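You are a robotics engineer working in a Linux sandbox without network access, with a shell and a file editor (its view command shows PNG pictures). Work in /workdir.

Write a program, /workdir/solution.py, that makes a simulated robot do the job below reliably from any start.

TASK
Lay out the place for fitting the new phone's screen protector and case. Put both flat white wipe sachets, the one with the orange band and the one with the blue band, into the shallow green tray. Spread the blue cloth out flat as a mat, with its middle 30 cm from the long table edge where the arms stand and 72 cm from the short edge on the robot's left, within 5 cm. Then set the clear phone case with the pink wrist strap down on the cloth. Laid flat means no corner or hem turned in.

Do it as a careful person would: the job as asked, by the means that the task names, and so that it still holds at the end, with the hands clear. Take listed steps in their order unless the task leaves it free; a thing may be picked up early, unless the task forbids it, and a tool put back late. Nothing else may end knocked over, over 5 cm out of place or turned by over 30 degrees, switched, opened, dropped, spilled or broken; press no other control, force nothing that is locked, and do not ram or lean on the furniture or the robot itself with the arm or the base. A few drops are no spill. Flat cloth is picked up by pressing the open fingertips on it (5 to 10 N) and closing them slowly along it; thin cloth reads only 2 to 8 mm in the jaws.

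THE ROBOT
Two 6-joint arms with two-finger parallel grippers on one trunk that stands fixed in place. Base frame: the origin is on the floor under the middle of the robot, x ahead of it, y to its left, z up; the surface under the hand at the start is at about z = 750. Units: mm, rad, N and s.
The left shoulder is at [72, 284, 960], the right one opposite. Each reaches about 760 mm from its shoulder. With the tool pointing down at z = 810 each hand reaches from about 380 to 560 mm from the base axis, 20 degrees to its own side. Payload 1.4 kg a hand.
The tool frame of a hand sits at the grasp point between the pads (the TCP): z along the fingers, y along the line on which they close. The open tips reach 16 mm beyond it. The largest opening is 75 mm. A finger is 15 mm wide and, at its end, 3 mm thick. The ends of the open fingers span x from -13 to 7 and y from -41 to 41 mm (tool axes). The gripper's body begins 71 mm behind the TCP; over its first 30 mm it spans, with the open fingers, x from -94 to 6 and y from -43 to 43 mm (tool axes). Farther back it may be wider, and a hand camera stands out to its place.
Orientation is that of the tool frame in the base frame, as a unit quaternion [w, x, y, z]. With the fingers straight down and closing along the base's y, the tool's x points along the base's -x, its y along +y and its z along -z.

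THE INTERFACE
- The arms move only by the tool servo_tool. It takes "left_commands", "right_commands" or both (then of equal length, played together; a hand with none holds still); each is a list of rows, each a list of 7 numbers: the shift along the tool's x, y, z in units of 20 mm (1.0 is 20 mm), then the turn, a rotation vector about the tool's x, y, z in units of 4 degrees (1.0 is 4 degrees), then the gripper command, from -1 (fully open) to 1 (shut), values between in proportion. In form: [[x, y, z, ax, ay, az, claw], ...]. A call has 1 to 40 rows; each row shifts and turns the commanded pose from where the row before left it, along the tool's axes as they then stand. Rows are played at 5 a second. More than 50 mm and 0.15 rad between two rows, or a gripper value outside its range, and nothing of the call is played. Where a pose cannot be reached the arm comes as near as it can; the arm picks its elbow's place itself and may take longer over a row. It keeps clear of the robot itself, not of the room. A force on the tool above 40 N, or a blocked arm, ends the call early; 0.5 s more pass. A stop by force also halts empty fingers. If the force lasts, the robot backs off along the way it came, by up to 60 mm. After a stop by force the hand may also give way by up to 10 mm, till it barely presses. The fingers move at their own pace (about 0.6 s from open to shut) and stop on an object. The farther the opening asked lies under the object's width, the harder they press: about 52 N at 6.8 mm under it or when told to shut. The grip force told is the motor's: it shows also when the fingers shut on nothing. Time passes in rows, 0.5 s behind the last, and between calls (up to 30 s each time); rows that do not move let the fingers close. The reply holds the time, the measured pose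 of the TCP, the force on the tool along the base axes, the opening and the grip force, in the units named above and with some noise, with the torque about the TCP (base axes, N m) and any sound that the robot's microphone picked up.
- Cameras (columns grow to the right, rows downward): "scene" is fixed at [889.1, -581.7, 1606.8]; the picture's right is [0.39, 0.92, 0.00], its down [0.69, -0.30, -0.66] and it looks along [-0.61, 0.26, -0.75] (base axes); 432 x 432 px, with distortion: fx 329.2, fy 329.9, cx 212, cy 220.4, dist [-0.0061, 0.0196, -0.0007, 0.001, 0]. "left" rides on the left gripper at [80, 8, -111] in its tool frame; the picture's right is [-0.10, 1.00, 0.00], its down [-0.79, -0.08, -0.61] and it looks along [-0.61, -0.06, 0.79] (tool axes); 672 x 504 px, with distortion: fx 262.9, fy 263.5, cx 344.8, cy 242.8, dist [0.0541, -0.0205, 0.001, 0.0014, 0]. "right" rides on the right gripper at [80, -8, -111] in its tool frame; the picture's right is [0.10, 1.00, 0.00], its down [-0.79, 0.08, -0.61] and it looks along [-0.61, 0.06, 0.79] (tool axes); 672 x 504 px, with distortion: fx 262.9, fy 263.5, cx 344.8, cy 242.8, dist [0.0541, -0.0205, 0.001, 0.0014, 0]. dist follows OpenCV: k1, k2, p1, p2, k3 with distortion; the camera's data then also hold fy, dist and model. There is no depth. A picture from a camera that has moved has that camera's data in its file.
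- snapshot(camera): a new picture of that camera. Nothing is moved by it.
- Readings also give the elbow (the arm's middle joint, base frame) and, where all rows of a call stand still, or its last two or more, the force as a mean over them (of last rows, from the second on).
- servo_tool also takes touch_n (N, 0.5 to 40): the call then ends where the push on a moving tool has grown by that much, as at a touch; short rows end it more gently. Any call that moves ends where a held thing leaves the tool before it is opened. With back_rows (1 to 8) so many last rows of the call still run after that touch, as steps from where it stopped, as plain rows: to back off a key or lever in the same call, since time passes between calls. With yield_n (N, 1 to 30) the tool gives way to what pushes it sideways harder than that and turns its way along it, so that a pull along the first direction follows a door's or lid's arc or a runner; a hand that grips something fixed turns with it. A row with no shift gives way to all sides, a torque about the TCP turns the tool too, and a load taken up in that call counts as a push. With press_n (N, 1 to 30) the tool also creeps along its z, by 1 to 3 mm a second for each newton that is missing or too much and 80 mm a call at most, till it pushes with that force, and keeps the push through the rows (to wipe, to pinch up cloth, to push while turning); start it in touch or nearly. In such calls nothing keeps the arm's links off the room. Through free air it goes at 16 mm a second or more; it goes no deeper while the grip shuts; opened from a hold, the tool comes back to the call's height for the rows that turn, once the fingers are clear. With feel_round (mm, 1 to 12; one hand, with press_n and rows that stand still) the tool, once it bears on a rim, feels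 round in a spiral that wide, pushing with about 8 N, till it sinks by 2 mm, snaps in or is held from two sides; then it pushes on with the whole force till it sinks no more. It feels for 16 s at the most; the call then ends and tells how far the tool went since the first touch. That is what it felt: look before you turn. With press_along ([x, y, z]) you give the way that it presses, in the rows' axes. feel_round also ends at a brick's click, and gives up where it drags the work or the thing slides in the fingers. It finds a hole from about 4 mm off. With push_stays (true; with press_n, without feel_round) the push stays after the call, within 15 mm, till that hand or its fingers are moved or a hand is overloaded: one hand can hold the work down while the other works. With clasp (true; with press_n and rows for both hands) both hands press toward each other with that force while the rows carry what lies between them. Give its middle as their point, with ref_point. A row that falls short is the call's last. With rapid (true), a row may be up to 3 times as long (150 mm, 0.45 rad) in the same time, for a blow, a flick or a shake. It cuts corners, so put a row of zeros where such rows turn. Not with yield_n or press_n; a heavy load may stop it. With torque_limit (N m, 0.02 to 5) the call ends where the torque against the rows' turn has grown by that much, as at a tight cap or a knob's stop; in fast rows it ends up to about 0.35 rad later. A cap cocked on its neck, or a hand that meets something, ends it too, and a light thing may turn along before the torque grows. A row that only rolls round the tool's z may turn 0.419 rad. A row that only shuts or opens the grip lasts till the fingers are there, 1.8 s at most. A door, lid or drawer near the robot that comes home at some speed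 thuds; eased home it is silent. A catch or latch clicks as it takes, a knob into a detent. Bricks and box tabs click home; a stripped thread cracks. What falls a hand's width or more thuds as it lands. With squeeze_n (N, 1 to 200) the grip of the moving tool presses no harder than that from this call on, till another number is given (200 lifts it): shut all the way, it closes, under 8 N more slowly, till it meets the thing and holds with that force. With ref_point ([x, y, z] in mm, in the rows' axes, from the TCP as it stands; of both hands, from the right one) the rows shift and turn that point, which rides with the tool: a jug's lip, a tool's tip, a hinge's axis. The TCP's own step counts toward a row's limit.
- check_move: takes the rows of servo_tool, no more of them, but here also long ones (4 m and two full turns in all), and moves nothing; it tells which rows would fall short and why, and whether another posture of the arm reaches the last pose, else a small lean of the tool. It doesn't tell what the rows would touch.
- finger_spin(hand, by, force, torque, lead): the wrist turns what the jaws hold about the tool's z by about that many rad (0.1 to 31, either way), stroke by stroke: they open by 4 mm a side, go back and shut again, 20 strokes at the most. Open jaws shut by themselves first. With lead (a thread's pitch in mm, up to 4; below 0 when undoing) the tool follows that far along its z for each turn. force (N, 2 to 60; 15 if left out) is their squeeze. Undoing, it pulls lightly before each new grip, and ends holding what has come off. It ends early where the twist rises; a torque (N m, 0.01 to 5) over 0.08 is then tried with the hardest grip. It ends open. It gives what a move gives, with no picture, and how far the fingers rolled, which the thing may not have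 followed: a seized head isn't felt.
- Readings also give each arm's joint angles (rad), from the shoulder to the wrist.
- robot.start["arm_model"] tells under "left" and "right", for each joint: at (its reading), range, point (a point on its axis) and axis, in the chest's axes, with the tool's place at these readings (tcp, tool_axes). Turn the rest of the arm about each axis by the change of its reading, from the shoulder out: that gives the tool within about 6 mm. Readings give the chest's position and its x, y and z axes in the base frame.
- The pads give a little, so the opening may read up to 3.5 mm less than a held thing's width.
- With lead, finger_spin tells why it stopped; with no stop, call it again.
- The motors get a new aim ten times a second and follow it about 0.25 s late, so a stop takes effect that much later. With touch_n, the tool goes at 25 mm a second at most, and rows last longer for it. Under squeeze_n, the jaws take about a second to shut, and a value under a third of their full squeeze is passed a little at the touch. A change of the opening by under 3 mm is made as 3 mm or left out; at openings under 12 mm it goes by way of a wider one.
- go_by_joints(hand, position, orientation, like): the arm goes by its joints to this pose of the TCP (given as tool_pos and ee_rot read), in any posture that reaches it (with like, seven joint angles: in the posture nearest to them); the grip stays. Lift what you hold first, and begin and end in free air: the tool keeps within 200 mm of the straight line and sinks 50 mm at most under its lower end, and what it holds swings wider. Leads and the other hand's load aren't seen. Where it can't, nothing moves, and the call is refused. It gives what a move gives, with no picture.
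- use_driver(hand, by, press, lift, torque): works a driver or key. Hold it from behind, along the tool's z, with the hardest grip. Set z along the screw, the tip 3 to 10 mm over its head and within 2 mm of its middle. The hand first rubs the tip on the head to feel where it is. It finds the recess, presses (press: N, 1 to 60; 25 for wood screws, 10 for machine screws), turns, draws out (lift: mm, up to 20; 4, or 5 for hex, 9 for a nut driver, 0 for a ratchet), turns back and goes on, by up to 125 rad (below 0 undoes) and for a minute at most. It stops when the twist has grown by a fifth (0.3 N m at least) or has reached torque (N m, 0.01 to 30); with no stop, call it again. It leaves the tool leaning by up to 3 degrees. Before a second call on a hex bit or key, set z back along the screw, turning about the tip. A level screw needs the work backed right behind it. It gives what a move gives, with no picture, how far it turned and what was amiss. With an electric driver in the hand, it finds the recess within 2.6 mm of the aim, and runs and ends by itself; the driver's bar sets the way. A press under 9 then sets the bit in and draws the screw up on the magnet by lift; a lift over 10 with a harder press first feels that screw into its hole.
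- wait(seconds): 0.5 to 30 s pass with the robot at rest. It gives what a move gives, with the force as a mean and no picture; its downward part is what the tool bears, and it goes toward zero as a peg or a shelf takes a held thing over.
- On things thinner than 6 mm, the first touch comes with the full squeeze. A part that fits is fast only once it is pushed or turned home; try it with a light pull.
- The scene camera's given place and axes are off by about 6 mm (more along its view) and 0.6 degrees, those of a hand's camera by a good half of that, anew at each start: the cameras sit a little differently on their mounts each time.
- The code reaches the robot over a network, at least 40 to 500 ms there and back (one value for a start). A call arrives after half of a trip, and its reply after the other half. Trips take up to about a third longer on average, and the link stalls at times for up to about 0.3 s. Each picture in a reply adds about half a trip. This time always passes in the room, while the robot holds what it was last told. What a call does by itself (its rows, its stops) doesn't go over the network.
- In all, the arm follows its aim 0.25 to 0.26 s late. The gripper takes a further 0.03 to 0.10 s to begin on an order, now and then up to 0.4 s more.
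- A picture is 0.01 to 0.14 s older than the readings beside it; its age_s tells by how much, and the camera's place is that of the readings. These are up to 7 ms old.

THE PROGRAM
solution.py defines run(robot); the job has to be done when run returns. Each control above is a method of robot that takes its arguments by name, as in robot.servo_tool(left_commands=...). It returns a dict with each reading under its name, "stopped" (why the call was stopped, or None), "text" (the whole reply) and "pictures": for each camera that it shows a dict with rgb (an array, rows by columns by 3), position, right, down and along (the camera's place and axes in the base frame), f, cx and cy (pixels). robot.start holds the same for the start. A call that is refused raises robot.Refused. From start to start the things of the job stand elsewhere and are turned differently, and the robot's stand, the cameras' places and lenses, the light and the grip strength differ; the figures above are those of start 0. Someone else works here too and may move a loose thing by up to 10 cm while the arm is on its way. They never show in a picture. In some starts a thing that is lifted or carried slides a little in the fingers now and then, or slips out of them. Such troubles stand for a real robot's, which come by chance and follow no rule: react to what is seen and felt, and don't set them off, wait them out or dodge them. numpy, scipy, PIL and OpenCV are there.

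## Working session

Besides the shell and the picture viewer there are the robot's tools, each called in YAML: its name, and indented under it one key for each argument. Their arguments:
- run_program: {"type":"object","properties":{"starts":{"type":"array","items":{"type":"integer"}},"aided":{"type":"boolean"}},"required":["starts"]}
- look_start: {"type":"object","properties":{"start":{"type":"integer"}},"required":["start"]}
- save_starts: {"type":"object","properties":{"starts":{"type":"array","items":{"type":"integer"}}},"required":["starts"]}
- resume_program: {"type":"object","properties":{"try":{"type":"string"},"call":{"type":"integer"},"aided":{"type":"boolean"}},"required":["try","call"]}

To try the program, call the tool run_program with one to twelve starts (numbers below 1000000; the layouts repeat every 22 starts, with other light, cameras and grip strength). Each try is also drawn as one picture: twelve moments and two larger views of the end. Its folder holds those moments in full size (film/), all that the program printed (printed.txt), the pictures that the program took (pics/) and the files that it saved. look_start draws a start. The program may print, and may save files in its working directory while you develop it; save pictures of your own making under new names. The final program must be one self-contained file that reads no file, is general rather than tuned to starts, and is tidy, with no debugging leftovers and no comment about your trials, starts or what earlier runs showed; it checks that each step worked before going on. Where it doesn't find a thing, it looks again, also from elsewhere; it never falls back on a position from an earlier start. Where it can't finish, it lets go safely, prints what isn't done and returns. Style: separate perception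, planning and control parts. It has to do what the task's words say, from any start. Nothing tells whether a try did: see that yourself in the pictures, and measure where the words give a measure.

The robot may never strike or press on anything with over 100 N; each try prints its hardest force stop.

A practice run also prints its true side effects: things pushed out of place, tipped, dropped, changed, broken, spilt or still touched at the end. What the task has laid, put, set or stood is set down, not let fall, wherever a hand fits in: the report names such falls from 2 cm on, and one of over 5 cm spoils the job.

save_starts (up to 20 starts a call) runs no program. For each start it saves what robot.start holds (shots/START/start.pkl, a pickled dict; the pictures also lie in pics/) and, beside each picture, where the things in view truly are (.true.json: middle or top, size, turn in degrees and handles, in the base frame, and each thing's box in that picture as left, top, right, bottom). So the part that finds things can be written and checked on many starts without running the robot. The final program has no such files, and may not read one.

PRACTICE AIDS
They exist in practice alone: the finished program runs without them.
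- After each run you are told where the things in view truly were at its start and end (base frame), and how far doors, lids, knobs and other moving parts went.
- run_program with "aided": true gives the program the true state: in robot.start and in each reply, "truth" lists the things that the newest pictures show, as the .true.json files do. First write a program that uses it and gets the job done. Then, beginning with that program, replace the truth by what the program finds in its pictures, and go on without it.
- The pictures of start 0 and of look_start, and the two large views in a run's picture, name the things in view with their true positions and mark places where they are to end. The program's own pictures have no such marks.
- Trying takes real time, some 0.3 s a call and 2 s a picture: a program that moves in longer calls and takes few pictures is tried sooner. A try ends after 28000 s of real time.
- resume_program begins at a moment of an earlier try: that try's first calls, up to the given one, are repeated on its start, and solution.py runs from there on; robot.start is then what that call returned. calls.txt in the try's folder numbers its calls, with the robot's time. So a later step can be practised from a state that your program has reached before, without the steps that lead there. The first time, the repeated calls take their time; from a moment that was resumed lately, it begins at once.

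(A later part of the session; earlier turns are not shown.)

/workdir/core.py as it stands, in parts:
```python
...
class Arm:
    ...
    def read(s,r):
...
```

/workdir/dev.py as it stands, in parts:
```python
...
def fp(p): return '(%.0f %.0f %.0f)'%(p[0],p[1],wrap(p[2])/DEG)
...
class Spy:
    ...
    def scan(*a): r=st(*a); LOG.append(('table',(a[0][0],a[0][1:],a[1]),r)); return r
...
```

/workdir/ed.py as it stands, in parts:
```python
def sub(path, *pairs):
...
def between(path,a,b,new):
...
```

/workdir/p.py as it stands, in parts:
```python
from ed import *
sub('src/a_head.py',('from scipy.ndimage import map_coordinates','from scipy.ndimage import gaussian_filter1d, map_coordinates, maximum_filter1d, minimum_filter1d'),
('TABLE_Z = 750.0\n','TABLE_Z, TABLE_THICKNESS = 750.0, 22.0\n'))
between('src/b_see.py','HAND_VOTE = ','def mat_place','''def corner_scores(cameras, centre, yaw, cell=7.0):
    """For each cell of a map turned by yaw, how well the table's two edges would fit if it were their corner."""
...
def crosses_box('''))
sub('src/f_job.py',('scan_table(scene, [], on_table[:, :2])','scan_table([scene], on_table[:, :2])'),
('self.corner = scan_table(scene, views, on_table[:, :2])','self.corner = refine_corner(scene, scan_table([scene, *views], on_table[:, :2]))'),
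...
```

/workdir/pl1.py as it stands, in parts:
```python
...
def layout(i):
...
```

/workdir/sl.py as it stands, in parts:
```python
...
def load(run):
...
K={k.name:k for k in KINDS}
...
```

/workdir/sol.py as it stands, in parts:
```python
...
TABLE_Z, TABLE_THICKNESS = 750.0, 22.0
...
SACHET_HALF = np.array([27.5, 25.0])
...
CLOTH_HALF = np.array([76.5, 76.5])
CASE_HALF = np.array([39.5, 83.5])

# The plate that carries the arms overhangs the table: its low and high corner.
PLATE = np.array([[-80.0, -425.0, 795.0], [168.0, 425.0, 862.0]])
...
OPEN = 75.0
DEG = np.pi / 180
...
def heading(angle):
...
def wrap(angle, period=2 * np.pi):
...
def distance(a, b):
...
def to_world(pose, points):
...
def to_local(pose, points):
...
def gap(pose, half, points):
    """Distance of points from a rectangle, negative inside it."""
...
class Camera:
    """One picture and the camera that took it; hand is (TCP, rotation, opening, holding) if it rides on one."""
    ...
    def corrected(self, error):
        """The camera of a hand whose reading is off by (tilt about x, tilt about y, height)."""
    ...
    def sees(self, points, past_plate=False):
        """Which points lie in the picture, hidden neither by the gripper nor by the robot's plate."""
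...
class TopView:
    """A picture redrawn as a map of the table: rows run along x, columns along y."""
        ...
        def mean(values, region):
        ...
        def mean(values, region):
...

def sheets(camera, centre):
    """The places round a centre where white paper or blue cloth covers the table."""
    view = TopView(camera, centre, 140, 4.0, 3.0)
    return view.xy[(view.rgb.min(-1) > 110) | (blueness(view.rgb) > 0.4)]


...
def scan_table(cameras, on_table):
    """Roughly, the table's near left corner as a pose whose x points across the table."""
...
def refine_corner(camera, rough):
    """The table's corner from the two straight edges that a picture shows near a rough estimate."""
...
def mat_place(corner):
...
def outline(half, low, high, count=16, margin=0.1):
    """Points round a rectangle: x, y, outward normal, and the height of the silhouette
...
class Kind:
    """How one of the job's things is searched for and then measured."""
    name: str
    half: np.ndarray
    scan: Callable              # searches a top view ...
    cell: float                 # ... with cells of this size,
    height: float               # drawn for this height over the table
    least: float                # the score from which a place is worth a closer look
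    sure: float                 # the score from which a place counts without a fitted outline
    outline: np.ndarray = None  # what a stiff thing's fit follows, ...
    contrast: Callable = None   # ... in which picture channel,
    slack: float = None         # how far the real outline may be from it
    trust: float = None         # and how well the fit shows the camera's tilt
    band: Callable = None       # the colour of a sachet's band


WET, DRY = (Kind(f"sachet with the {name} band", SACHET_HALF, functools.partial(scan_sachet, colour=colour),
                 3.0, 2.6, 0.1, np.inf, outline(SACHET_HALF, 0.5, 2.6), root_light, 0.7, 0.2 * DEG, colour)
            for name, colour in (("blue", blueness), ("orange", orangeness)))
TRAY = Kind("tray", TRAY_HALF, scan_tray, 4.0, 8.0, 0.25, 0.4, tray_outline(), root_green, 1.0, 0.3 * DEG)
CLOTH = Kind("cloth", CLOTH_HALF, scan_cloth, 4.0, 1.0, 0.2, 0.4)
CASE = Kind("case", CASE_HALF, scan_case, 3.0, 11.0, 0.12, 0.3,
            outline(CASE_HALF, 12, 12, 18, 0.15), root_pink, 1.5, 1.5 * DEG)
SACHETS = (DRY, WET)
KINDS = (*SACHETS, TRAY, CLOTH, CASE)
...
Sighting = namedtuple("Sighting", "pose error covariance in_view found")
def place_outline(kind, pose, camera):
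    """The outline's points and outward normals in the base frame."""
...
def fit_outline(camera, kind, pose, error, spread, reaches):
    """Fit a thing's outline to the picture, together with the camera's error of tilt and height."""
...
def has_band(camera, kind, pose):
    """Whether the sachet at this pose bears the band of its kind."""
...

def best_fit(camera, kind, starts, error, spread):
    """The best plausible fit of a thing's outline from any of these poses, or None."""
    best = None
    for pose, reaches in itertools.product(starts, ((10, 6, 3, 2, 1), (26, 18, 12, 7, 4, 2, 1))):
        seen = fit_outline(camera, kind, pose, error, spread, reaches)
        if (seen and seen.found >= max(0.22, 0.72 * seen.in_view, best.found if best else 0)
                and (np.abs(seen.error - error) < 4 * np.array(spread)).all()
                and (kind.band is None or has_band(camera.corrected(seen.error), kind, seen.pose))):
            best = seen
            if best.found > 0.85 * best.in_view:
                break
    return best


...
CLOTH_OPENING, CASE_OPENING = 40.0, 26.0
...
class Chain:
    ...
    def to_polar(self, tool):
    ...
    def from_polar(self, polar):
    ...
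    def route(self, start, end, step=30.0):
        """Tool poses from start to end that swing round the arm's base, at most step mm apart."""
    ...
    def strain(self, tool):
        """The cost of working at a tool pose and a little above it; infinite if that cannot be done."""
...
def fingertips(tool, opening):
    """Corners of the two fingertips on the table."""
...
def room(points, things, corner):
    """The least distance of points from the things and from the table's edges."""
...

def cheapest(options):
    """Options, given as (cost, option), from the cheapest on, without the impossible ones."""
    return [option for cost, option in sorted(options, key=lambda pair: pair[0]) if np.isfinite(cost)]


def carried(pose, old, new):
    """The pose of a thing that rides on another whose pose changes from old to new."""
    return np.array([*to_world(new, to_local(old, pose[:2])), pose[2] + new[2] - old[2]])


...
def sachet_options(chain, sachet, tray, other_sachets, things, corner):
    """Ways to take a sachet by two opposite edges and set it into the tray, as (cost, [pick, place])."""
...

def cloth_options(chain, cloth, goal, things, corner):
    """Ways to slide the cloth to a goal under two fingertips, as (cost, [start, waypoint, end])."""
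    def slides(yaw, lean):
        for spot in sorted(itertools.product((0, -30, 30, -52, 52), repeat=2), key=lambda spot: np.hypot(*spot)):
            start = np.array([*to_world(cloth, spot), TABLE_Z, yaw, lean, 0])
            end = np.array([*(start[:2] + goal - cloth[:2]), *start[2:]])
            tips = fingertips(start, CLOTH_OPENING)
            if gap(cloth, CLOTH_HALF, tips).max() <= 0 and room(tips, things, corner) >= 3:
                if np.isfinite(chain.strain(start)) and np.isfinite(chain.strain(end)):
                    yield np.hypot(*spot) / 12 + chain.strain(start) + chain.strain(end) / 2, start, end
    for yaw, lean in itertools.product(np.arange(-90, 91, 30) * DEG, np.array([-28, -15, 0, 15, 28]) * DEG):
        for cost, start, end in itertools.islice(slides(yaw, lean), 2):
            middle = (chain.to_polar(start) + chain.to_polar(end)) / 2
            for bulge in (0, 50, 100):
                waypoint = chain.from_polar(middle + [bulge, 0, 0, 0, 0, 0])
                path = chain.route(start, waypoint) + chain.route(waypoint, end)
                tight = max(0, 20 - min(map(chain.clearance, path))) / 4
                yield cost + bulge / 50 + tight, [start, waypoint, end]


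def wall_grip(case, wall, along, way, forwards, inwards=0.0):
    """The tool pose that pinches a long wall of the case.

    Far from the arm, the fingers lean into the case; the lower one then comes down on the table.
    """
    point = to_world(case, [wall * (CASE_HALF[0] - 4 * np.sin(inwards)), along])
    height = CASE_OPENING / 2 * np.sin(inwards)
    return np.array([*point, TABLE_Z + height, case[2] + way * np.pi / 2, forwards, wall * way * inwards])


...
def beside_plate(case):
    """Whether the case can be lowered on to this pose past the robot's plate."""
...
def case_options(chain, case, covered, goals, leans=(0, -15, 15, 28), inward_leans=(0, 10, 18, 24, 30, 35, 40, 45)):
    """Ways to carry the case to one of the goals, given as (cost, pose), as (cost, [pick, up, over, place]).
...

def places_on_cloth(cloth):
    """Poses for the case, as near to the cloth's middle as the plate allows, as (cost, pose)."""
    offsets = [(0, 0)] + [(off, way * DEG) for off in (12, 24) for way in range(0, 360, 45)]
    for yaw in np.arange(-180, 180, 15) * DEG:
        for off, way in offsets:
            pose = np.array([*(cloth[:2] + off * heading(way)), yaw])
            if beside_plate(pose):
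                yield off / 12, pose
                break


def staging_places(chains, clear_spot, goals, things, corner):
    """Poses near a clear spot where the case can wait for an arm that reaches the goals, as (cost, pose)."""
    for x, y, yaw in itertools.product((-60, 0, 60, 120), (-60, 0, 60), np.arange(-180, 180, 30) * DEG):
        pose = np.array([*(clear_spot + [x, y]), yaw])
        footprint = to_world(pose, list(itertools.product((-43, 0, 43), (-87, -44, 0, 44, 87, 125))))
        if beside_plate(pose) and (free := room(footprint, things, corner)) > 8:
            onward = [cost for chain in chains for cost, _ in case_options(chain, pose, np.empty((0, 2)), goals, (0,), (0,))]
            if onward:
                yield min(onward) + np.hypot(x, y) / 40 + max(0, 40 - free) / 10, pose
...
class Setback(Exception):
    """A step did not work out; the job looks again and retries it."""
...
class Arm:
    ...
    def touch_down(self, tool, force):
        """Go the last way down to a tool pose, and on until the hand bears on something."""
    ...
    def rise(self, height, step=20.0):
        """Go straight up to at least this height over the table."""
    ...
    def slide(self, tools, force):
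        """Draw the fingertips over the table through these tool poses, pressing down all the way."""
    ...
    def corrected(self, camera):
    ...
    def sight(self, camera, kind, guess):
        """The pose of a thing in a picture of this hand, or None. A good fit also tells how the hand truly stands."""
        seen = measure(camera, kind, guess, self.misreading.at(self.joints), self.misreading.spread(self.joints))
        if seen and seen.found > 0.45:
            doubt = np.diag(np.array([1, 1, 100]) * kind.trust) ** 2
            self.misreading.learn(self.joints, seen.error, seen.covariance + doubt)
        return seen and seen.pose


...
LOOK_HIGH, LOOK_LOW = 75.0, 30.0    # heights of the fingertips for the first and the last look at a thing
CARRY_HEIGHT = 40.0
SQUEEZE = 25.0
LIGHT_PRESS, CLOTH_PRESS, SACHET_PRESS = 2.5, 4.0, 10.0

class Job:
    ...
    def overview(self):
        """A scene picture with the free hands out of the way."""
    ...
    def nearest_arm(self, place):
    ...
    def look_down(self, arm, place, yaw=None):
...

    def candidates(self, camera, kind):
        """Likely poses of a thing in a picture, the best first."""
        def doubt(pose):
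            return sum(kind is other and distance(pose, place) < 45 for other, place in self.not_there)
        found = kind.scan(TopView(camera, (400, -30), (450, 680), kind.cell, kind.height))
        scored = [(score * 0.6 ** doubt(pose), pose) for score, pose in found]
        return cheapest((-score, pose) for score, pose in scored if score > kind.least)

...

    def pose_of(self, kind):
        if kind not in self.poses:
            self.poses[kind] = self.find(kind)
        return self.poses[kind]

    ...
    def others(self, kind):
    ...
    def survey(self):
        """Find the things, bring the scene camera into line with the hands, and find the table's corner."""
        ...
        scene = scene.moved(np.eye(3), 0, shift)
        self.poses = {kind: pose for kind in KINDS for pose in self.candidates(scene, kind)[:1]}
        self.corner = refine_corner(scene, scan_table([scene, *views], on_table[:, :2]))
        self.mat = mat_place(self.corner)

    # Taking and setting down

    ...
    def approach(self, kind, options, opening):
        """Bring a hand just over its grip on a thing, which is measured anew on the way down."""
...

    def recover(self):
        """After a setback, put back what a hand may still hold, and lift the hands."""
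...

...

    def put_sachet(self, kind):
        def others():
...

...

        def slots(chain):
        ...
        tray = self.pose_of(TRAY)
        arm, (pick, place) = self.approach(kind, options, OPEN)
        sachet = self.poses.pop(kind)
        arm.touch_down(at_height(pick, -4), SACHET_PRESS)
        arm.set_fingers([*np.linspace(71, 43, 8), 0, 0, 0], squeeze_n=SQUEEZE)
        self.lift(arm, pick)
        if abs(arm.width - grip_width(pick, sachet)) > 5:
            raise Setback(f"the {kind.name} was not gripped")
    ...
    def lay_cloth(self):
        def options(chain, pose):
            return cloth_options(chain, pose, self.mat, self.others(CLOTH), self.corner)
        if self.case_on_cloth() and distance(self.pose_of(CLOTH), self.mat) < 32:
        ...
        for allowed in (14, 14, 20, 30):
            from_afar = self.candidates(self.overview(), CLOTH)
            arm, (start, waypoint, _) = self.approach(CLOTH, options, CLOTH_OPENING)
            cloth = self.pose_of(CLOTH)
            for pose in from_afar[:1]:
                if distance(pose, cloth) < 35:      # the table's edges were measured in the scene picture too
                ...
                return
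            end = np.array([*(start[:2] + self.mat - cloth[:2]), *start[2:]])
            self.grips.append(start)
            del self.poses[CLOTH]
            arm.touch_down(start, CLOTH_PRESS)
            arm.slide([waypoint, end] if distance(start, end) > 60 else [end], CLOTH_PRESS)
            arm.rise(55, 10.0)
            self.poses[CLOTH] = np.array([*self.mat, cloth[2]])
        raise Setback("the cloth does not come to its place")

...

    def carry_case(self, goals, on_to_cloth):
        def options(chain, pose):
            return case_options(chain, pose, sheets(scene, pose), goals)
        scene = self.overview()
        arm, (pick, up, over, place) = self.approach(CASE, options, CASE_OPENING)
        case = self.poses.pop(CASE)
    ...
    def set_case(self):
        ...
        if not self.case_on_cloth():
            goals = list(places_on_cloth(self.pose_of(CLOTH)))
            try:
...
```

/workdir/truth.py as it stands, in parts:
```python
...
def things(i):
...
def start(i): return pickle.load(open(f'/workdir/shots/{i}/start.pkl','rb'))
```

View /workdir/m.png

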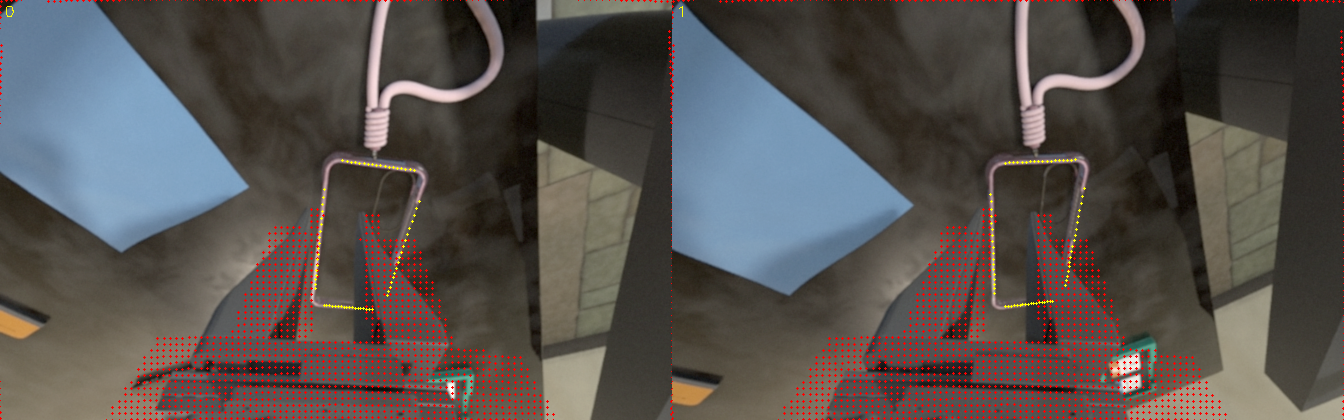

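```bash
cd /workdir && cat > ev8.py <<'E'
import sys,glob
from sl import *
from pl1 import layout
from multiprocessing import Pool
def one(a):
    if isinstance(a,int): cam=Camera(start(a)['pictures']['scene']); i=a
    else:
        T=[e for e in load(a) if e[0]=='table']; cam=T[-1][1][0]; i=int(a.split('start')[1])
    P,corner,C=layout(i); out={}
    for k in KINDS:
        f=k.scan(TopView(cam,(400,-30),(450,680),k.cell,k.height))
        out[k.name]=[(s,distance(p,P[k.name])<40,p) for s,p in f]
    return a,out
if __name__=='__main__':
    A=list(range(102))+[d[5:] for d in sorted(glob.glob('runs/02[4-9]*')) if glob.glob(d+'/log.pkl')]
    R=Pool(2).map(one,A)
    for k in KINDS:
        t=sorted((max([s for s,ok,p in o[k.name] if ok],default=0),str(a)) for a,o in R); f=sorted(((max([s for s,ok,p in o[k.name] if not ok],default=0),str(a)) for a,o in R),reverse=True)
        print(k.name,'\n true',' '.join('%.2f'%s for s,a in t[:24]),'median %.2f'%t[len(t)//2][0],'\n false',' '.join('%.2f'%s for s,a in f[:16]))
        print(' wrong first',[(a,round(float(o[k.name][0][0]),2),o[k.name][0][2][:2].round().tolist()) for a,o in R if not o[k.name][0][1]])
E
time python ev8.py
```

```text
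sachet with the orange band 
 true 0.17 0.25 0.30 0.38 0.41 0.42 0.44 0.46 0.47 0.47 0.48 0.48 0.48 0.48 0.49 0.49 0.49 0.49 0.50 0.50 0.50 0.52 0.52 0.52 median 0.61 
 false 0.39 0.38 0.38 0.35 0.35 0.35 0.33 0.32 0.32 0.32 0.31 0.31 0.30 0.30 0.30 0.29
 wrong first []
sachet with the blue band 
 true 0.00 0.00 0.00 0.00 0.00 0.20 0.21 0.21 0.24 0.26 0.26 0.29 0.30 0.32 0.33 0.33 0.34 0.37 0.39 0.40 0.40 0.41 0.42 0.42 median 0.60 
 false 0.47 0.46 0.45 0.45 0.40 0.38 0.36 0.36 0.36 0.35 0.34 0.34 0.34 0.34 0.33 0.33
 wrong first [(27, 0.28, [-17.0, -674.0]), (36, 0.21, [676.0, -482.0]), (62, 0.28, [823.0, -545.0]), (70, 0.32, [664.0, -71.0]), ('027_start27', 0.27, [-23.0, -674.0]), ('027_start36', 0.2, [682.0, -491.0]), ('027_start62', 0.26, [823.0, -539.0]), ('027_start70', 0.28, [286.0, 37.0])]
tray 
 true 0.47 0.48 0.50 0.56 0.57 0.58 0.60 0.61 0.62 0.62 0.62 0.64 0.64 0.64 0.64 0.65 0.65 0.66 0.66 0.66 0.66 0.66 0.66 0.68 median 0.77 
 false 0.50 0.50 0.50 0.49 0.49 0.49 0.49 0.49 0.49 0.48 0.48 0.48 0.48 0.48 0.48 0.48
 wrong first []
cloth 
 true 0.31 0.33 0.44 0.45 0.48 0.49 0.52 0.55 0.57 0.58 0.59 0.59 0.59 0.59 0.62 0.62 0.63 0.64 0.64 0.64 0.64 0.65 0.67 0.67 median 0.80 
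 false 0.41 0.40 0.39 0.38 0.38 0.38 0.38 0.38 0.37 0.37 0.37 0.37 0.37 0.37 0.37 0.37
 wrong first []
case 
 true 0.23 0.23 0.33 0.33 0.34 0.34 0.35 0.35 0.36 0.36 0.36 0.37 0.37 0.37 0.39 0.39 0.39 0.40 0.40 0.40 0.40 0.41 0.41 0.41 median 0.46 
 false 0.27 0.27 0.26 0.26 0.26 0.25 0.25 0.24 0.24 0.24 0.23 0.23 0.23 0.23 0.23 0.23
 wrong first []
real	5m35.721s
user	10m33.133s
sys	0m6.200s
```

```bash
cd /workdir && cat > mv.py <<'E'
import re,glob,sys,math
for d in sorted(glob.glob('runs/*/out.txt')):
    if len(sys.argv)>1 and d<'runs/'+sys.argv[1]: continue
    for l in open(d):
        m=re.match(r' *(\d+)  see (.*?) \((-?\d+) (-?\d+) (-?\d+)\).* ([\d.]+/[\d.]+) guess \((-?\d+) (-?\d+) (-?\d+)\)',l)
        if m:
            x,y,a,gx,gy,ga=map(int,m.group(3,4,5,7,8,9))
            if math.hypot(x-gx,y-gy)>42: print(d[5:-8],m.group(1),m.group(2),(gx,gy,ga),'->',(x,y,a),round(math.hypot(x-gx,y-gy)),m.group(6))
E
python mv.py | tail -40
```

```text
015_start9 15 e blue band (294, -128, -44) -> (220, -146, -27) 76 1.00/1.00
017_start18 60 cloth (359, -30, 3) -> (356, -95, 8) 65 0.66/0.69
017_start18 81 cloth (492, -96, 9) -> (488, -154, 11) 58 0.89/0.89
017_start18 106 cloth (487, -105, 3) -> (482, -155, 8) 50 0.89/0.89
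017_start18 124 cloth (490, -105, 8) -> (486, -161, 9) 56 0.89/0.89
017_start18 142 cloth (494, -112, 7) -> (489, -165, 10) 53 0.89/0.89
017_start18 170 cloth (475, -103, 4) -> (475, -169, 8) 66 0.70/0.72
017_start18 188 cloth (489, -108, 8) -> (484, -159, 12) 51 0.84/0.84
017_start18 210 cloth (491, -105, 13) -> (483, -171, 15) 66 0.89/0.89
017_start18 228 cloth (493, -108, 13) -> (487, -170, 15) 62 0.89/0.89
017_start18 248 cloth (468, -102, 6) -> (468, -155, 10) 53 0.65/0.74
017_start18 267 cloth (482, -106, 10) -> (480, -155, 15) 49 0.69/0.74
017_start18 286 cloth (483, -103, 13) -> (471, -146, 14) 45 0.66/0.75
017_start18 306 cloth (480, -96, 11) -> (482, -170, 14) 74 0.66/0.70
017_start18 346 cloth (495, -96, 13) -> (491, -163, 16) 67 0.76/0.88
017_start18 365 cloth (494, -117, 12) -> (492, -165, 14) 48 0.84/0.84
017_start18 385 cloth (487, -110, 7) -> (490, -178, 10) 68 0.68/0.70
017_start18 404 cloth (481, -108, 5) -> (480, -159, 9) 51 0.70/0.76
017_start18 423 cloth (494, -125, 7) -> (497, -170, 13) 45 0.66/0.72
017_start18 443 cloth (476, -111, 0) -> (475, -176, 4) 65 0.70/0.70
017_start18 466 cloth (486, -118, 3) -> (487, -178, 6) 60 0.70/0.71
017_start18 488 cloth (490, -118, 1) -> (491, -178, 4) 60 0.70/0.71
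017_start18 511 cloth (493, -114, 1) -> (489, -166, 4) 52 0.89/0.89
017_start5 16 orange band (430, 83, -160) -> (383, 46, -160) 60 0.97/1.00
018_start5 23 orange band (430, 82, -160) -> (375, 47, -165) 65 1.00/1.00
019_start1 22 orange band (199, 228, 33) -> (233, 178, 33) 60 0.75/0.75
019_start18 22 orange band (269, 272, 67) -> (303, 311, 71) 52 1.00/1.00
019_start18 155 case (581, 337, -133) -> (697, 322, -130) 117 0.00/0.00
022_start13 57 tray (526, -99, 118) -> (567, -77, 120) 47 0.00/0.00
022_start18 50 e blue band (297, 114, 64) -> (299, 175, 72) 61 1.00/1.00
022_start9 53 e blue band (292, -130, -44) -> (296, -53, -38) 77 0.97/0.97
024_start0 51 e blue band (308, -47, 31) -> (358, 22, 32) 85 0.80/1.00
024_start53 142 cloth (186, -242, 50) -> (136, -280, 45) 63 0.00/0.00
026_start35 55 e blue band (331, -139, -16) -> (279, -156, -23) 55 1.00/1.00
027_start20 22 orange band (252, 279, -102) -> (257, 221, -102) 58 0.73/0.73
027_start20 155 case (361, -47, 145) -> (232, -221, 148) 217 0.25/0.32
027_start70 51 e blue band (286, 37, 45) -> (344, 8, 108) 65 0.78/0.78
```

```bash
cd /workdir && cat > pl5.py <<'E'
from pl1 import *
from multiprocessing import Pool
def one(i):
    P,corner,C=layout(i); rng=np.random.default_rng(i); n=0; bad=[]; hard=[]
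    for k,o in((WET,DRY),(DRY,WET)):
        th=[(x,P[x.name]) for x in(o,TRAY,CLOTH,CASE)]
        for a in np.arange(0,360,20)*DEG:
            p=P[k.name]+[*(rng.uniform(50,100)*heading(a)),rng.uniform(-.3,.3)]
            rim=to_world(p,WET.outline[:,:2])
            if room(rim,th,corner)+0<0 and min(gap(q,x.half,rim).min() for x,q in th)<0 or (to_local(corner,rim)*[1,-1]).min()<0: continue
            n+=1
            c=min([c for h in C for c,_ in sachet_options(C[h],p,P['tray'],[P[o.name]],th,corner)],default=np.inf)
            if c==np.inf: bad.append((int(p[0]),int(p[1]),int(wrap(p[2],np.pi/2)/DEG)))
            elif c>14: hard.append((int(p[0]),int(p[1]),int(c)))
    return '%2d n%d tray %s bad %s hard %s'%(i,n,P['tray'][:2].astype(int),bad,hard)
if __name__=='__main__':
    for r in Pool(2).imap(one,range(22)): print(r)
E
time python pl5.py
```

```text
 0 n20 tray [465 -35] bad [] hard []
 1 n14 tray [351 235] bad [(184, 306, 41)] hard []
 2 n12 tray [366 461] bad [] hard []
 3 n27 tray [327 416] bad [] hard []
 4 n11 tray [502  62] bad [] hard []
 5 n20 tray [ 488 -206] bad [] hard []
 6 n18 tray [345 362] bad [] hard []
 7 n12 tray [486 -83] bad [] hard []
 8 n19 tray [351 406] bad [] hard []
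 9 n18 tray [445 -37] bad [(173, -115, 29)] hard []
10 n9 tray [386 256] bad [] hard []
11 n19 tray [354 357] bad [] hard []
12 n28 tray [449 176] bad [] hard []
13 n12 tray [525 -95] bad [] hard []
14 n16 tray [373 348] bad [] hard []
15 n13 tray [349 418] bad [] hard []
16 n20 tray [416 -44] bad [] hard []
17 n17 tray [336 263] bad [(184, 340, 17)] hard []
18 n17 tray [407 162] bad [] hard []
19 n21 tray [412 348] bad [] hard []
20 n13 tray [366 315] bad [] hard []
21 n18 tray [ 448 -112] bad [(172, -184, -6)] hard []
real	0m19.479s
user	0m35.972s
sys	0m0.264s
```

```bash
cd /workdir && python - <<'E'
from ed import *
sub('src/c_fit.py',
("""    sure: float                 # the score from which a place counts without a fitted outline
""","""    sure: float                 # the score from which a place counts without one
"""),
("""    slack: float = None         # how far the real outline may be from it
""","""    slack: float = None         # how far the real outline may be from it,
    share: float = None         # how much of it has to be found
"""),
("3.0, 2.6, 0.1, np.inf, outline(SACHET_HALF, 0.5, 2.6), root_light, 0.7, 0.2 * DEG, colour)","3.0, 2.6, 0.1, 0.4, outline(SACHET_HALF, 0.5, 2.6), root_light, 0.7, 0.72, 0.2 * DEG, colour)"),
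("root_green, 1.0, 0.3 * DEG)","root_green, 1.0, 0.72, 0.3 * DEG)"),
("root_pink, 1.5, 1.5 * DEG)","root_pink, 1.5, 0.6, 1.5 * DEG)"))
between('src/c_fit.py','def best_fit',None,'''def leaning(camera, seen, error):
    """The sighting of a thing whose fit shows a tilt of its own, as when it rests on the tray's wall."""
    fitted, true = camera.corrected(seen.error), camera.corrected(error)
    middle = true.position + true.axes @ fitted.axes.T @ ([*seen.pose[:2], TABLE_Z] - fitted.position)
    if -8 < middle[2] - TABLE_Z < 25:
        return seen._replace(pose=np.array([*middle[:2], seen.pose[2]]), error=error, covariance=None)
    return None


def best_fit(camera, kind, starts, error, spread):
    """The best plausible fit of a thing's outline from any of these poses, or None."""
    best = None
    for pose, reaches in itertools.product(starts, ((10, 6, 3, 2, 1), (26, 18, 12, 7, 4, 2, 1))):
        seen = fit_outline(camera, kind, pose, error, spread, reaches)
        if not seen or seen.found < max(0.33, kind.share * seen.in_view, best.found if best else 0):
            continue
        if kind.band and not has_band(camera.corrected(seen.error), kind, seen.pose):
            continue
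        if (np.abs(seen.error - error) < 4 * spread).all():
            best = seen
        elif kind.band and seen.found > 0.7:
            best = leaning(camera, seen, error) or best
        if best and best.found > 0.85 * best.in_view:
            break
    return best


def measure(camera, kind, guess, error, spread):
    """The sighting of a thing at or near the pose where it is expected, or None."""
    def scan():
        found = kind.scan(TopView(camera.corrected(error), guess, 130 + kind.half[1], kind.cell, kind.height))
        period = np.pi / 2 if kind is CLOTH else 2 * np.pi if kind.band else np.pi
        return [(score, np.array([*pose[:2], guess[2] + wrap(pose[2] - guess[2], period)])) for score, pose in found]
    if kind.outline is None:    # where the cloth is expected, a glimpse of one corner will do
        scored = [(score + 0.2 * (distance(pose, guess) < 20), pose) for score, pose in scan()]
        poses = cheapest((-score, pose) for score, pose in scored if score > kind.sure)
        return Sighting(poses[0], error, None, 0, 0) if poses else None
    near = best_fit(camera, kind, [guess], error, spread)
    if near and near.found > 0.85 * near.in_view:
        return near
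    scanned = scan()
    fits = [near, best_fit(camera, kind, [pose for _, pose in scanned], error, spread)]
    score, pose = scanned[0]
    in_view = camera.corrected(error).sees(place_outline(kind, pose, camera)[0]).mean()
    rough = Sighting(pose, error, None, in_view, 0) if score > kind.sure and in_view > 0.75 and not kind.band else None
    return max(filter(None, fits), key=lambda seen: seen.found, default=rough)


''')
# move cheapest to the head
s=open('src/d_plan.py').read()
i=s.index('def cheapest'); j=s.index('def carried')
ch=s[i:j]; open('src/d_plan.py','w').write(s[:i]+s[j:])
h=open('src/a_head.py').read()
open('src/a_head.py','w').write(h.rstrip('\n')+'\n\n\n'+ch)
sub('src/e_control.py',("        if seen and seen.found > 0.45:","        if seen and seen.found > 0.45 and seen.covariance is not None:"))
sub('src/b_see.py',("""def sheets(camera, centre):
    \"\"\"The places round a centre where white paper or blue cloth covers the table.\"\"\"
    view = TopView(camera, centre, 140, 4.0, 3.0)
""","""def sheets(camera, centre, reach):
    \"\"\"The places round a centre where light paper or blue cloth covers the table.\"\"\"
    view = TopView(camera, centre, reach, 4.0, 3.0)
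"""))
between('src/d_plan.py','def cloth_options','def wall_grip','''def slide_options(chain, kind, pose, goal, opening, things, corner):
    """Ways to slide a flat thing to a goal under the fingertips, as (cost, [start, waypoint, end])."""
    spots = np.array(list(itertools.product((0, -0.4, 0.4, -0.68, 0.68), repeat=2))) * kind.half

    def slides(yaw, lean):
        for spot in sorted(spots, key=np.linalg.norm):
            start = np.array([*to_world(pose, spot), TABLE_Z, yaw, lean, 0])
            end = np.array([*(start[:2] + goal - pose[:2]), *start[2:]])
            tips = fingertips(start, opening)
            if (gap(pose, kind.half, tips).max() <= 0 and room(tips, things, corner) >= 3
                    and np.isfinite(chain.strain(start)) and np.isfinite(chain.strain(end))):
                yield np.linalg.norm(spot) / 12 + chain.strain(start) + chain.strain(end) / 2, start, end
    for yaw, lean in itertools.product(np.arange(-90, 91, 30) * DEG, np.array([-28, -15, 0, 15, 28]) * DEG):
        for cost, start, end in itertools.islice(slides(yaw, lean), 2):
            middle = (chain.to_polar(start) + chain.to_polar(end)) / 2
            for bulge in (0, 50, 100):
                waypoint = chain.from_polar(middle + [bulge, 0, 0, 0, 0, 0])
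                path = chain.route(start, waypoint) + chain.route(waypoint, end)
                tight = max(0, 20 - min(map(chain.clearance, path))) / 4
                yield cost + bulge / 50 + tight, [start, waypoint, end]


def free_places(chains, sachet, tray, things, corner):
    """Places near a sachet that is out of reach from which it could be put into the tray, as (cost, place)."""
    for way, length in itertools.product(np.arange(0, 360, 30) * DEG, (40, 80)):
        pose = sachet + [*(length * heading(way)), 0]
        if room(to_world(pose, WET.outline[:, :2]), things, corner) > 5:
            onward = [cost for chain in chains for cost, _ in sachet_options(chain, pose, tray, [], things, corner)]
            yield min(onward, default=np.inf) + length / 40, pose[:2]


''')
between('src/d_plan.py','def places_on_cloth','def staging_places','''def places_on_cloth(cloth, covered):
    """Poses for the case, as near to the cloth's middle as the plate allows, as (cost, pose).

    The strap had better not come down on other things.
    """
    litter = covered[gap(cloth, CLOTH_HALF, covered) > 20]
    offsets = [(0, 0)] + [(off, way * DEG) for off in (12, 24) for way in range(0, 360, 45)]
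    for yaw in np.arange(-180, 180, 15) * DEG:
        for off, way in offsets:
            pose = np.array([*(cloth[:2] + off * heading(way)), yaw])
            if beside_plate(pose):
                under_strap = gap(pose, STRAP_HALF, litter - to_world([0, 0, yaw], [0, CASE_HALF[1] + STRAP_HALF[1]])) < 0
                yield off / 12 + min(under_strap.sum() / 25, 3), pose
                break


''')
sub('src/a_head.py',("CASE_HALF = np.array([39.5, 83.5])\n","CASE_HALF = np.array([39.5, 83.5])\nSTRAP_HALF = np.array([65.0, 75.0])\n"))
between('src/f_job.py','    def candidates','    def pose_of','''    def candidates(self, camera, kind, least):
        """Poses within the arms' reach at which a picture shows a thing with at least this score, the best first."""
        def doubt(pose):
            return sum(kind is other and distance(pose, place) < 45 for other, place in self.not_there)
        found = kind.scan(TopView(camera, (440, -30), (400, 680), kind.cell, kind.height))
        scored = [(score * 0.6 ** doubt(pose), pose) for score, pose in found
                  if distance(pose, self.nearest_arm(pose).chain.base) < REACH]
        return cheapest((-score, pose) for score, pose in scored if score > least)

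    def find(self, kind, scene=None):
        """Search the table for a thing: in the scene picture and, if that leaves doubt, with the hands' cameras."""
        scene = scene or self.overview()
        for pose in self.candidates(scene, kind, kind.sure):
            return pose
        doubtful = self.candidates(scene, kind, kind.least)
        sweep = [arm.chain.base + radius * heading(np.sign(arm.chain.base[1]) * swing)
                 for swing, radius in ((-0.7, 340), (0.2, 300), (-0.3, 410), (1.1, 300)) for arm in self.arms]
        if all(arm.taken_at is None for arm in self.arms):
            for place in doubtful[:1] + sweep:
                arm = self.nearest_arm(place)
                camera = self.look_down(arm, place)
                for guess in self.candidates(arm.corrected(camera), kind, kind.sure if kind is CLOTH else kind.least):
                    if (pose := arm.sight(camera, kind, guess)) is not None:
                        return pose
        for pose in doubtful:
            return pose
        self.not_there = [spot for spot in self.not_there if spot[0] is not kind]
        raise Setback(f"the {kind.name} was not found")

''')
sub('src/f_job.py',
("CARRY_HEIGHT = 40.0\n","CARRY_HEIGHT = 40.0\nREACH = 740.0\n"),
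("""        self.poses = {kind: pose for kind in KINDS for pose in self.candidates(scene, kind)[:1]}
        self.corner = refine_corner(scene, scan_table([scene, *views], on_table[:, :2]))
        self.mat = mat_place(self.corner)
""","""        self.corner = refine_corner(scene, scan_table([scene, *views], on_table[:, :2]))
        self.mat = mat_place(self.corner)
        self.poses = {kind: self.find(kind, scene) for kind in KINDS}
"""),
("""    def recover(self):""","""    def slide(self, arm, kind, start, waypoint, goal):
        \"\"\"Press the fingertips on a flat thing and draw it to a goal.\"\"\"
        pose = self.poses.pop(kind)
        end = np.array([*(start[:2] + goal - pose[:2]), *start[2:]])
        self.grips.append(start)
        arm.touch_down(start, SLIDE_PRESS)
        arm.slide([waypoint, end] if distance(start, end) > 90 else [end], SLIDE_PRESS)
        arm.rise(55, 10.0)
        self.poses[kind] = np.array([*goal, pose[2]])

    def recover(self):"""),
("LIGHT_PRESS, CLOTH_PRESS, SACHET_PRESS","LIGHT_PRESS, SLIDE_PRESS, SACHET_PRESS"),
("""    def put_sachet(self, kind):""","""    def draw_out(self, kind):
        \"\"\"Slide a sachet that no hand can take to a place where one can.\"\"\"
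        def options(chain, pose):
            return slide_options(chain, kind, pose, goals[0], 0, self.others(kind), self.corner) if goals else []
        chains = [arm.chain for arm in self.arms]
        goals = cheapest(free_places(chains, self.pose_of(kind), self.pose_of(TRAY), self.others(kind), self.corner))
        try:
            arm, (start, waypoint, _) = self.approach(kind, options, 0)
        except OutOfReach:
            self.not_there.append((kind, self.poses.pop(kind)))
            raise
        self.slide(arm, kind, start, waypoint, goals[0])

    def put_sachet(self, kind):"""),
("""        arm, (pick, place) = self.approach(kind, options, OPEN)
""","""        try:
            arm, (pick, place) = self.approach(kind, options, OPEN)
        except OutOfReach:
            self.draw_out(kind)
            arm, (pick, place) = self.approach(kind, options, OPEN)
"""),
("return cloth_options(chain, pose, self.mat, self.others(CLOTH), self.corner)","return slide_options(chain, CLOTH, pose, self.mat, CLOTH_OPENING, self.others(CLOTH), self.corner)"),
("self.candidates(self.overview(), CLOTH)","self.candidates(self.overview(), CLOTH, CLOTH.least)"),
("""            end = np.array([*(start[:2] + self.mat - cloth[:2]), *start[2:]])
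            self.grips.append(start)
            del self.poses[CLOTH]
            arm.touch_down(start, CLOTH_PRESS)
            arm.slide([waypoint, end] if distance(start, end) > 60 else [end], CLOTH_PRESS)
            arm.rise(55, 10.0)
            self.poses[CLOTH] = np.array([*self.mat, cloth[2]])
""","""            self.slide(arm, CLOTH, start, waypoint, self.mat)
"""),
("""    def carry_case(self, goals, on_to_cloth):
        def options(chain, pose):
            return case_options(chain, pose, sheets(scene, pose), goals)
        scene = self.overview()
""","""    def carry_case(self, goals, on_to_cloth):
        def options(chain, pose):
            return case_options(chain, pose, sheets(scene, pose, 140), goals)
        scene = self.overview()
"""),
("goals = list(places_on_cloth(self.pose_of(CLOTH)))","cloth = self.pose_of(CLOTH)\n            goals = list(places_on_cloth(cloth, sheets(self.overview(), cloth, 260)))"),
)
E
sh build.sh; python -m pyflakes sol.py 2>&1 | head; python - <<'E'
from sl import *
from dev import fp
for run,want in (('027_start11',(35,41,47,53)),('027_start20',(148,155,159)),('024_start53',(108,134,169))):
    for e in load(run):
        if e[0]=='sight' and e[1] in want:
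            _,n,name,cam,guess,err,s,spread=e
            r=measure(cam,K[name],guess,err,spread); print(run,n,r and (fp(r.pose),round(r.found,2),r.covariance is None))
E
```

```text
python3.13: No module named pyflakes
027_start11 35 ('(280 410 63)', np.float64(1.0), True)
027_start11 41 ('(278 409 63)', np.float64(0.97), True)
027_start11 47 ('(280 410 63)', np.float64(1.0), True)
027_start11 53 None
027_start20 148 ('(366 -48 148)', np.float64(0.39), False)
027_start20 155 ('(364 -50 148)', np.float64(0.49), False)
027_start20 159 None
024_start53 108 ('(134 -294 50)', 0, True)
024_start53 134 ('(134 -290 50)', 0, True)
024_start53 169 ('(132 -292 50)', 0, True)
```

run_program:
  starts: [11,36,62,15]

```text
start 11: the program ran to its end; ended at 394 s after 290 calls; force stops 0; side effects: none; picture: runs/028_start11/film.png
truly, at the start (base frame, mm): dry wipe sachet middle [247.0, 445.0, 751.0], turned 93.0 degrees; fitting tray middle [354.0, 357.0, 756.0], turned -170.0 degrees; wet wipe sachet middle [256.0, 112.0, 751.0], turned 79.0 degrees; microfibre cloth middle [304.0, -2.0, 751.0], its own corners [[222.0, 68.0, 751.0], [234.0, -79.0, 751.0], [381.0, -71.0, 751.0], [369.0, 76.0, 751.0]], 100% lying open; clear middle patch top [450.0, -170.0, 750.0], turned -90.0 degrees; clear phone case middle [522.0, 434.0, 758.0], turned -133.0 degrees; card holder middle [411.0, -357.0, 752.0], turned -92.0 degrees; trapezium card middle [286.0, -391.0, 750.0], turned -86.0 degrees; triangle card middle [369.0, -381.0, 751.0], turned -54.0 degrees; wrist strap middle [593.0, 303.0, 754.0]; screen protector middle [486.0, 454.0, 751.0], turned -170.0 degrees; backing film middle [490.0, 455.0, 751.0], turned -170.0 degrees; circle card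 middle [350.0, -403.0, 750.0], turned -90.0 degrees; paper sleeve middle [484.0, 469.0, 752.0]; new phone middle [632.0, 126.0, 755.0], turned -90.0 degrees; star card middle [309.0, -413.0, 751.0], turned -90.0 degrees
truly, at the end (base frame, mm): dry wipe sachet middle [363.0, 322.0, 755.0], turned 101.0 degrees; fitting tray middle [354.0, 357.0, 756.0], turned -170.0 degrees; wet wipe sachet middle [353.0, 396.0, 755.0], turned -170.0 degrees; microfibre cloth middle [457.0, -170.0, 750.0], its own corners [[374.0, -102.0, 751.0], [389.0, -249.0, 751.0], [536.0, -237.0, 751.0], [520.0, -90.0, 751.0]], 100% lying open; clear middle patch top [450.0, -170.0, 750.0], turned -90.0 degrees; clear phone case middle [463.0, -172.0, 756.0], turned -1.0 degrees; trapezium card middle [286.0, -391.0, 750.0], turned -86.0 degrees; star card middle [309.0, -413.0, 751.0], turned -90.0 degrees; circle card middle [350.0, -403.0, 750.0], turned -90.0 degrees; triangle card middle [369.0, -381.0, 751.0], turned -54.0 degrees; card holder middle [411.0, -357.0, 752.0], turned -92.0 degrees; square card middle [250.0, -508.0, 750.0], turned -80.0 degrees; clear wrapper middle [383.0, -483.0, 752.0]; screen protector middle [488.0, 456.0, 752.0], turned -170.0 degrees; backing film middle [492.0, 457.0, 752.0], turned -170.0 degrees; paper sleeve middle [486.0, 471.0, 753.0]
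truly, parts that move: strap collar turns from -95 (shut) to 95 (open) degrees: -0.8 at the start, -6.9 to 89.7 on the way, 1 at the end; strap ring turns from -55 (shut) to 105 (open) degrees: 0.1 at the start, -7.8 to 63.9 on the way, 48 at the end

start 36: the program ran to its end; ended at 315 s after 181 calls; force stops 0; side effects: none; picture: runs/028_start36/film.png
truly, at the start (base frame, mm): dry wipe sachet middle [253.0, 444.0, 751.0], turned 80.0 degrees; fitting tray middle [373.0, 348.0, 756.0], turned 24.0 degrees; wet wipe sachet middle [281.0, 160.0, 751.0], turned -137.0 degrees; microfibre cloth middle [354.0, -2.0, 751.0], its own corners [[272.0, 69.0, 751.0], [284.0, -79.0, 751.0], [431.0, -71.0, 751.0], [419.0, 76.0, 751.0]], 100% lying open; clear middle patch top [500.0, -170.0, 750.0], turned -90.0 degrees; clear phone case middle [572.0, 434.0, 758.0], turned -133.0 degrees; trapezium card middle [336.0, -391.0, 750.0], turned -85.0 degrees; card holder middle [462.0, -357.0, 752.0], turned -92.0 degrees; triangle card middle [420.0, -381.0, 751.0], turned -54.0 degrees; circle card middle [400.0, -403.0, 750.0], turned -90.0 degrees; star card middle [360.0, -413.0, 751.0], turned -90.0 degrees; screen protector middle [536.0, 454.0, 751.0], turned -170.0 degrees; backing film middle [540.0, 455.0, 751.0], turned -170.0 degrees; paper sleeve middle [534.0, 469.0, 752.0]; wrist strap middle [643.0, 303.0, 754.0]
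truly, at the end (base frame, mm): dry wipe sachet middle [363.0, 372.0, 755.0], turned 115.0 degrees; fitting tray middle [375.0, 340.0, 756.0], turned 24.0 degrees; wet wipe sachet middle [395.0, 308.0, 755.0], turned -67.0 degrees; microfibre cloth middle [499.0, -162.0, 750.0], its own corners [[431.0, -79.0, 751.0], [418.0, -225.0, 751.0], [564.0, -243.0, 751.0], [577.0, -96.0, 751.0]], 100% lying open; clear middle patch top [500.0, -170.0, 750.0], turned -90.0 degrees; clear phone case middle [501.0, -163.0, 756.0], turned 105.0 degrees; trapezium card middle [336.0, -391.0, 750.0], turned -85.0 degrees; star card middle [360.0, -413.0, 751.0], turned -90.0 degrees; wrist strap middle [348.0, -201.0, 754.0]; circle card middle [400.0, -403.0, 750.0], turned -90.0 degrees; triangle card middle [420.0, -381.0, 751.0], turned -54.0 degrees; strap collar middle [400.0, -201.0, 756.0], turned to 1.0 degrees (shut -95.0, open 95.0); square card middle [300.0, -508.0, 750.0], turned -80.0 degrees; card holder middle [462.0, -357.0, 752.0], turned -92.0 degrees; clear wrapper middle [433.0, -483.0, 752.0]; screen protector middle [536.0, 454.0, 752.0], turned -171.0 degrees
truly, parts that move: strap collar turns from -95 (shut) to 95 (open) degrees: -0.8 at the start, -11.6 to 91.3 on the way, 1 at the end; strap ring turns from -55 (shut) to 105 (open) degrees: 0.1 at the start, -7.3 to 43.1 on the way, 42.2 at the end; new phone power key slides from 0 (shut) to 1 (open) mm: -0 at the start, -0 to -0 on the way, -0 at the end; new phone volume down key slides from 0 (shut) to 1 (open) mm: -0 at the start, -0 to -0 on the way, -0 at the end; new phone volume up key slides from 0 (shut) to 1 (open) mm: -0 at the start, -0 to -0 on the way, -0 at the end

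start 62: the program ran to its end; ended at 313 s after 187 calls; force stops 0; side effects: none; picture: runs/028_start62/film.png
truly, at the start (base frame, mm): dry wipe sachet middle [272.0, 274.0, 751.0], turned 67.0 degrees; fitting tray middle [407.0, 162.0, 756.0], turned -173.0 degrees; wet wipe sachet middle [298.0, 102.0, 751.0], turned 64.0 degrees; microfibre cloth middle [354.0, -102.0, 751.0], its own corners [[272.0, -32.0, 751.0], [284.0, -179.0, 751.0], [431.0, -171.0, 751.0], [419.0, -24.0, 751.0]], 100% lying open; clear middle patch top [500.0, -270.0, 750.0], turned -90.0 degrees; clear phone case middle [572.0, 334.0, 758.0], turned -133.0 degrees; screen protector middle [536.0, 354.0, 751.0], turned -170.0 degrees; backing film middle [540.0, 355.0, 751.0], turned -170.0 degrees; wrist strap middle [643.0, 203.0, 754.0]; paper sleeve middle [534.0, 369.0, 752.0]; trapezium card middle [336.0, -491.0, 750.0], turned -86.0 degrees; card holder middle [461.0, -457.0, 752.0], turned -92.0 degrees; triangle card middle [419.0, -481.0, 751.0], turned -54.0 degrees; strap collar middle [647.0, 258.0, 756.0], turned to -0.8 degrees (shut -95.0, open 95.0); circle card middle [400.0, -503.0, 750.0], turned -90.0 degrees; star card middle [359.0, -513.0, 751.0], turned -90.0 degrees
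truly, at the end (base frame, mm): dry wipe sachet middle [406.0, 199.0, 755.0], turned 6.0 degrees; fitting tray middle [406.0, 166.0, 756.0], turned -173.0 degrees; wet wipe sachet middle [414.0, 123.0, 755.0], turned 97.0 degrees; microfibre cloth middle [502.0, -263.0, 750.0], its own corners [[430.0, -183.0, 751.0], [423.0, -329.0, 751.0], [570.0, -340.0, 751.0], [576.0, -193.0, 751.0]], 100% lying open; clear middle patch top [500.0, -270.0, 750.0], turned -90.0 degrees; clear phone case middle [497.0, -255.0, 756.0], turned 86.0 degrees; wrist strap middle [340.0, -245.0, 754.0]; strap collar middle [390.0, -259.0, 756.0], turned to 0.9 degrees (shut -95.0, open 95.0); trapezium card middle [336.0, -491.0, 750.0], turned -86.0 degrees; star card middle [359.0, -513.0, 751.0], turned -90.0 degrees; triangle card middle [419.0, -481.0, 751.0], turned -54.0 degrees; circle card middle [400.0, -503.0, 750.0], turned -90.0 degrees; card holder middle [461.0, -457.0, 752.0], turned -92.0 degrees; paper sleeve middle [534.0, 368.0, 753.0]; screen protector middle [536.0, 353.0, 752.0], turned -171.0 degrees; square card middle [300.0, -608.0, 750.0], turned -80.0 degrees
truly, parts that move: strap collar turns from -95 (shut) to 95 (open) degrees: -0.8 at the start, -11.8 to 94.2 on the way, 0.9 at the end; strap ring turns from -55 (shut) to 105 (open) degrees: 0.1 at the start, -25.2 to 46.5 on the way, 45.2 at the end

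start 15: the program ran to its end; ended at 305 s after 185 calls; force stops 0; side effects: none; picture: runs/028_start15/film.png
truly, at the start (base frame, mm): dry wipe sachet middle [294.0, 303.0, 751.0], turned 13.0 degrees; fitting tray middle [349.0, 418.0, 756.0], turned 86.0 degrees; wet wipe sachet middle [233.0, 28.0, 751.0], turned -60.0 degrees; microfibre cloth middle [354.0, -52.0, 751.0], its own corners [[272.0, 18.0, 751.0], [284.0, -129.0, 751.0], [431.0, -121.0, 751.0], [419.0, 26.0, 751.0]], 100% lying open; clear middle patch top [500.0, -220.0, 750.0], turned -90.0 degrees; clear phone case middle [572.0, 384.0, 758.0], turned -133.0 degrees; screen protector middle [536.0, 404.0, 751.0], turned -170.0 degrees; backing film middle [540.0, 405.0, 751.0], turned -170.0 degrees; paper sleeve middle [534.0, 419.0, 752.0]; wrist strap middle [643.0, 253.0, 754.0]; strap collar middle [647.0, 308.0, 756.0], turned to -0.8 degrees (shut -95.0, open 95.0); new phone middle [682.0, 76.0, 755.0], turned -90.0 degrees; trapezium card middle [336.0, -441.0, 750.0], turned -86.0 degrees
truly, at the end (base frame, mm): dry wipe sachet middle [315.0, 420.0, 755.0], turned 86.0 degrees; fitting tray middle [354.0, 417.0, 756.0], turned 86.0 degrees; wet wipe sachet middle [395.0, 414.0, 755.0], turned 86.0 degrees; microfibre cloth middle [498.0, -223.0, 750.0], its own corners [[416.0, -154.0, 751.0], [430.0, -301.0, 751.0], [577.0, -291.0, 751.0], [563.0, -144.0, 751.0]], 100% lying open; clear middle patch top [500.0, -220.0, 750.0], turned -90.0 degrees; clear phone case middle [505.0, -229.0, 756.0], turned 172.0 degrees; trapezium card middle [336.0, -441.0, 750.0], turned -86.0 degrees; star card middle [359.0, -463.0, 751.0], turned -90.0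 degrees; circle card middle [400.0, -453.0, 750.0], turned -90.0 degrees; triangle card middle [419.0, -431.0, 751.0], turned -54.0 degrees; wrist strap middle [462.0, -379.0, 756.0]; card holder middle [461.0, -408.0, 752.0], turned -92.0 degrees; strap collar middle [493.0, -337.0, 757.0], turned to -1.9 degrees (shut -95.0, open 95.0); square card middle [300.0, -558.0, 750.0], turned -80.0 degrees; clear wrapper middle [433.0, -533.0, 752.0]; screen protector middle [534.0, 404.0, 752.0], turned -173.0 degrees
truly, parts that move: strap collar turns from -95 (shut) to 95 (open) degrees: -0.8 at the start, -2.1 to 91.3 on the way, -1.9 at the end; strap ring turns from -55 (shut) to 105 (open) degrees: 0.1 at the start, -2.5 to 44.8 on the way, 25.7 at the end; new phone power key slides from 0 (shut) to 1 (open) mm: -0 at the start, -0 to -0 on the way, -0 at the end
```

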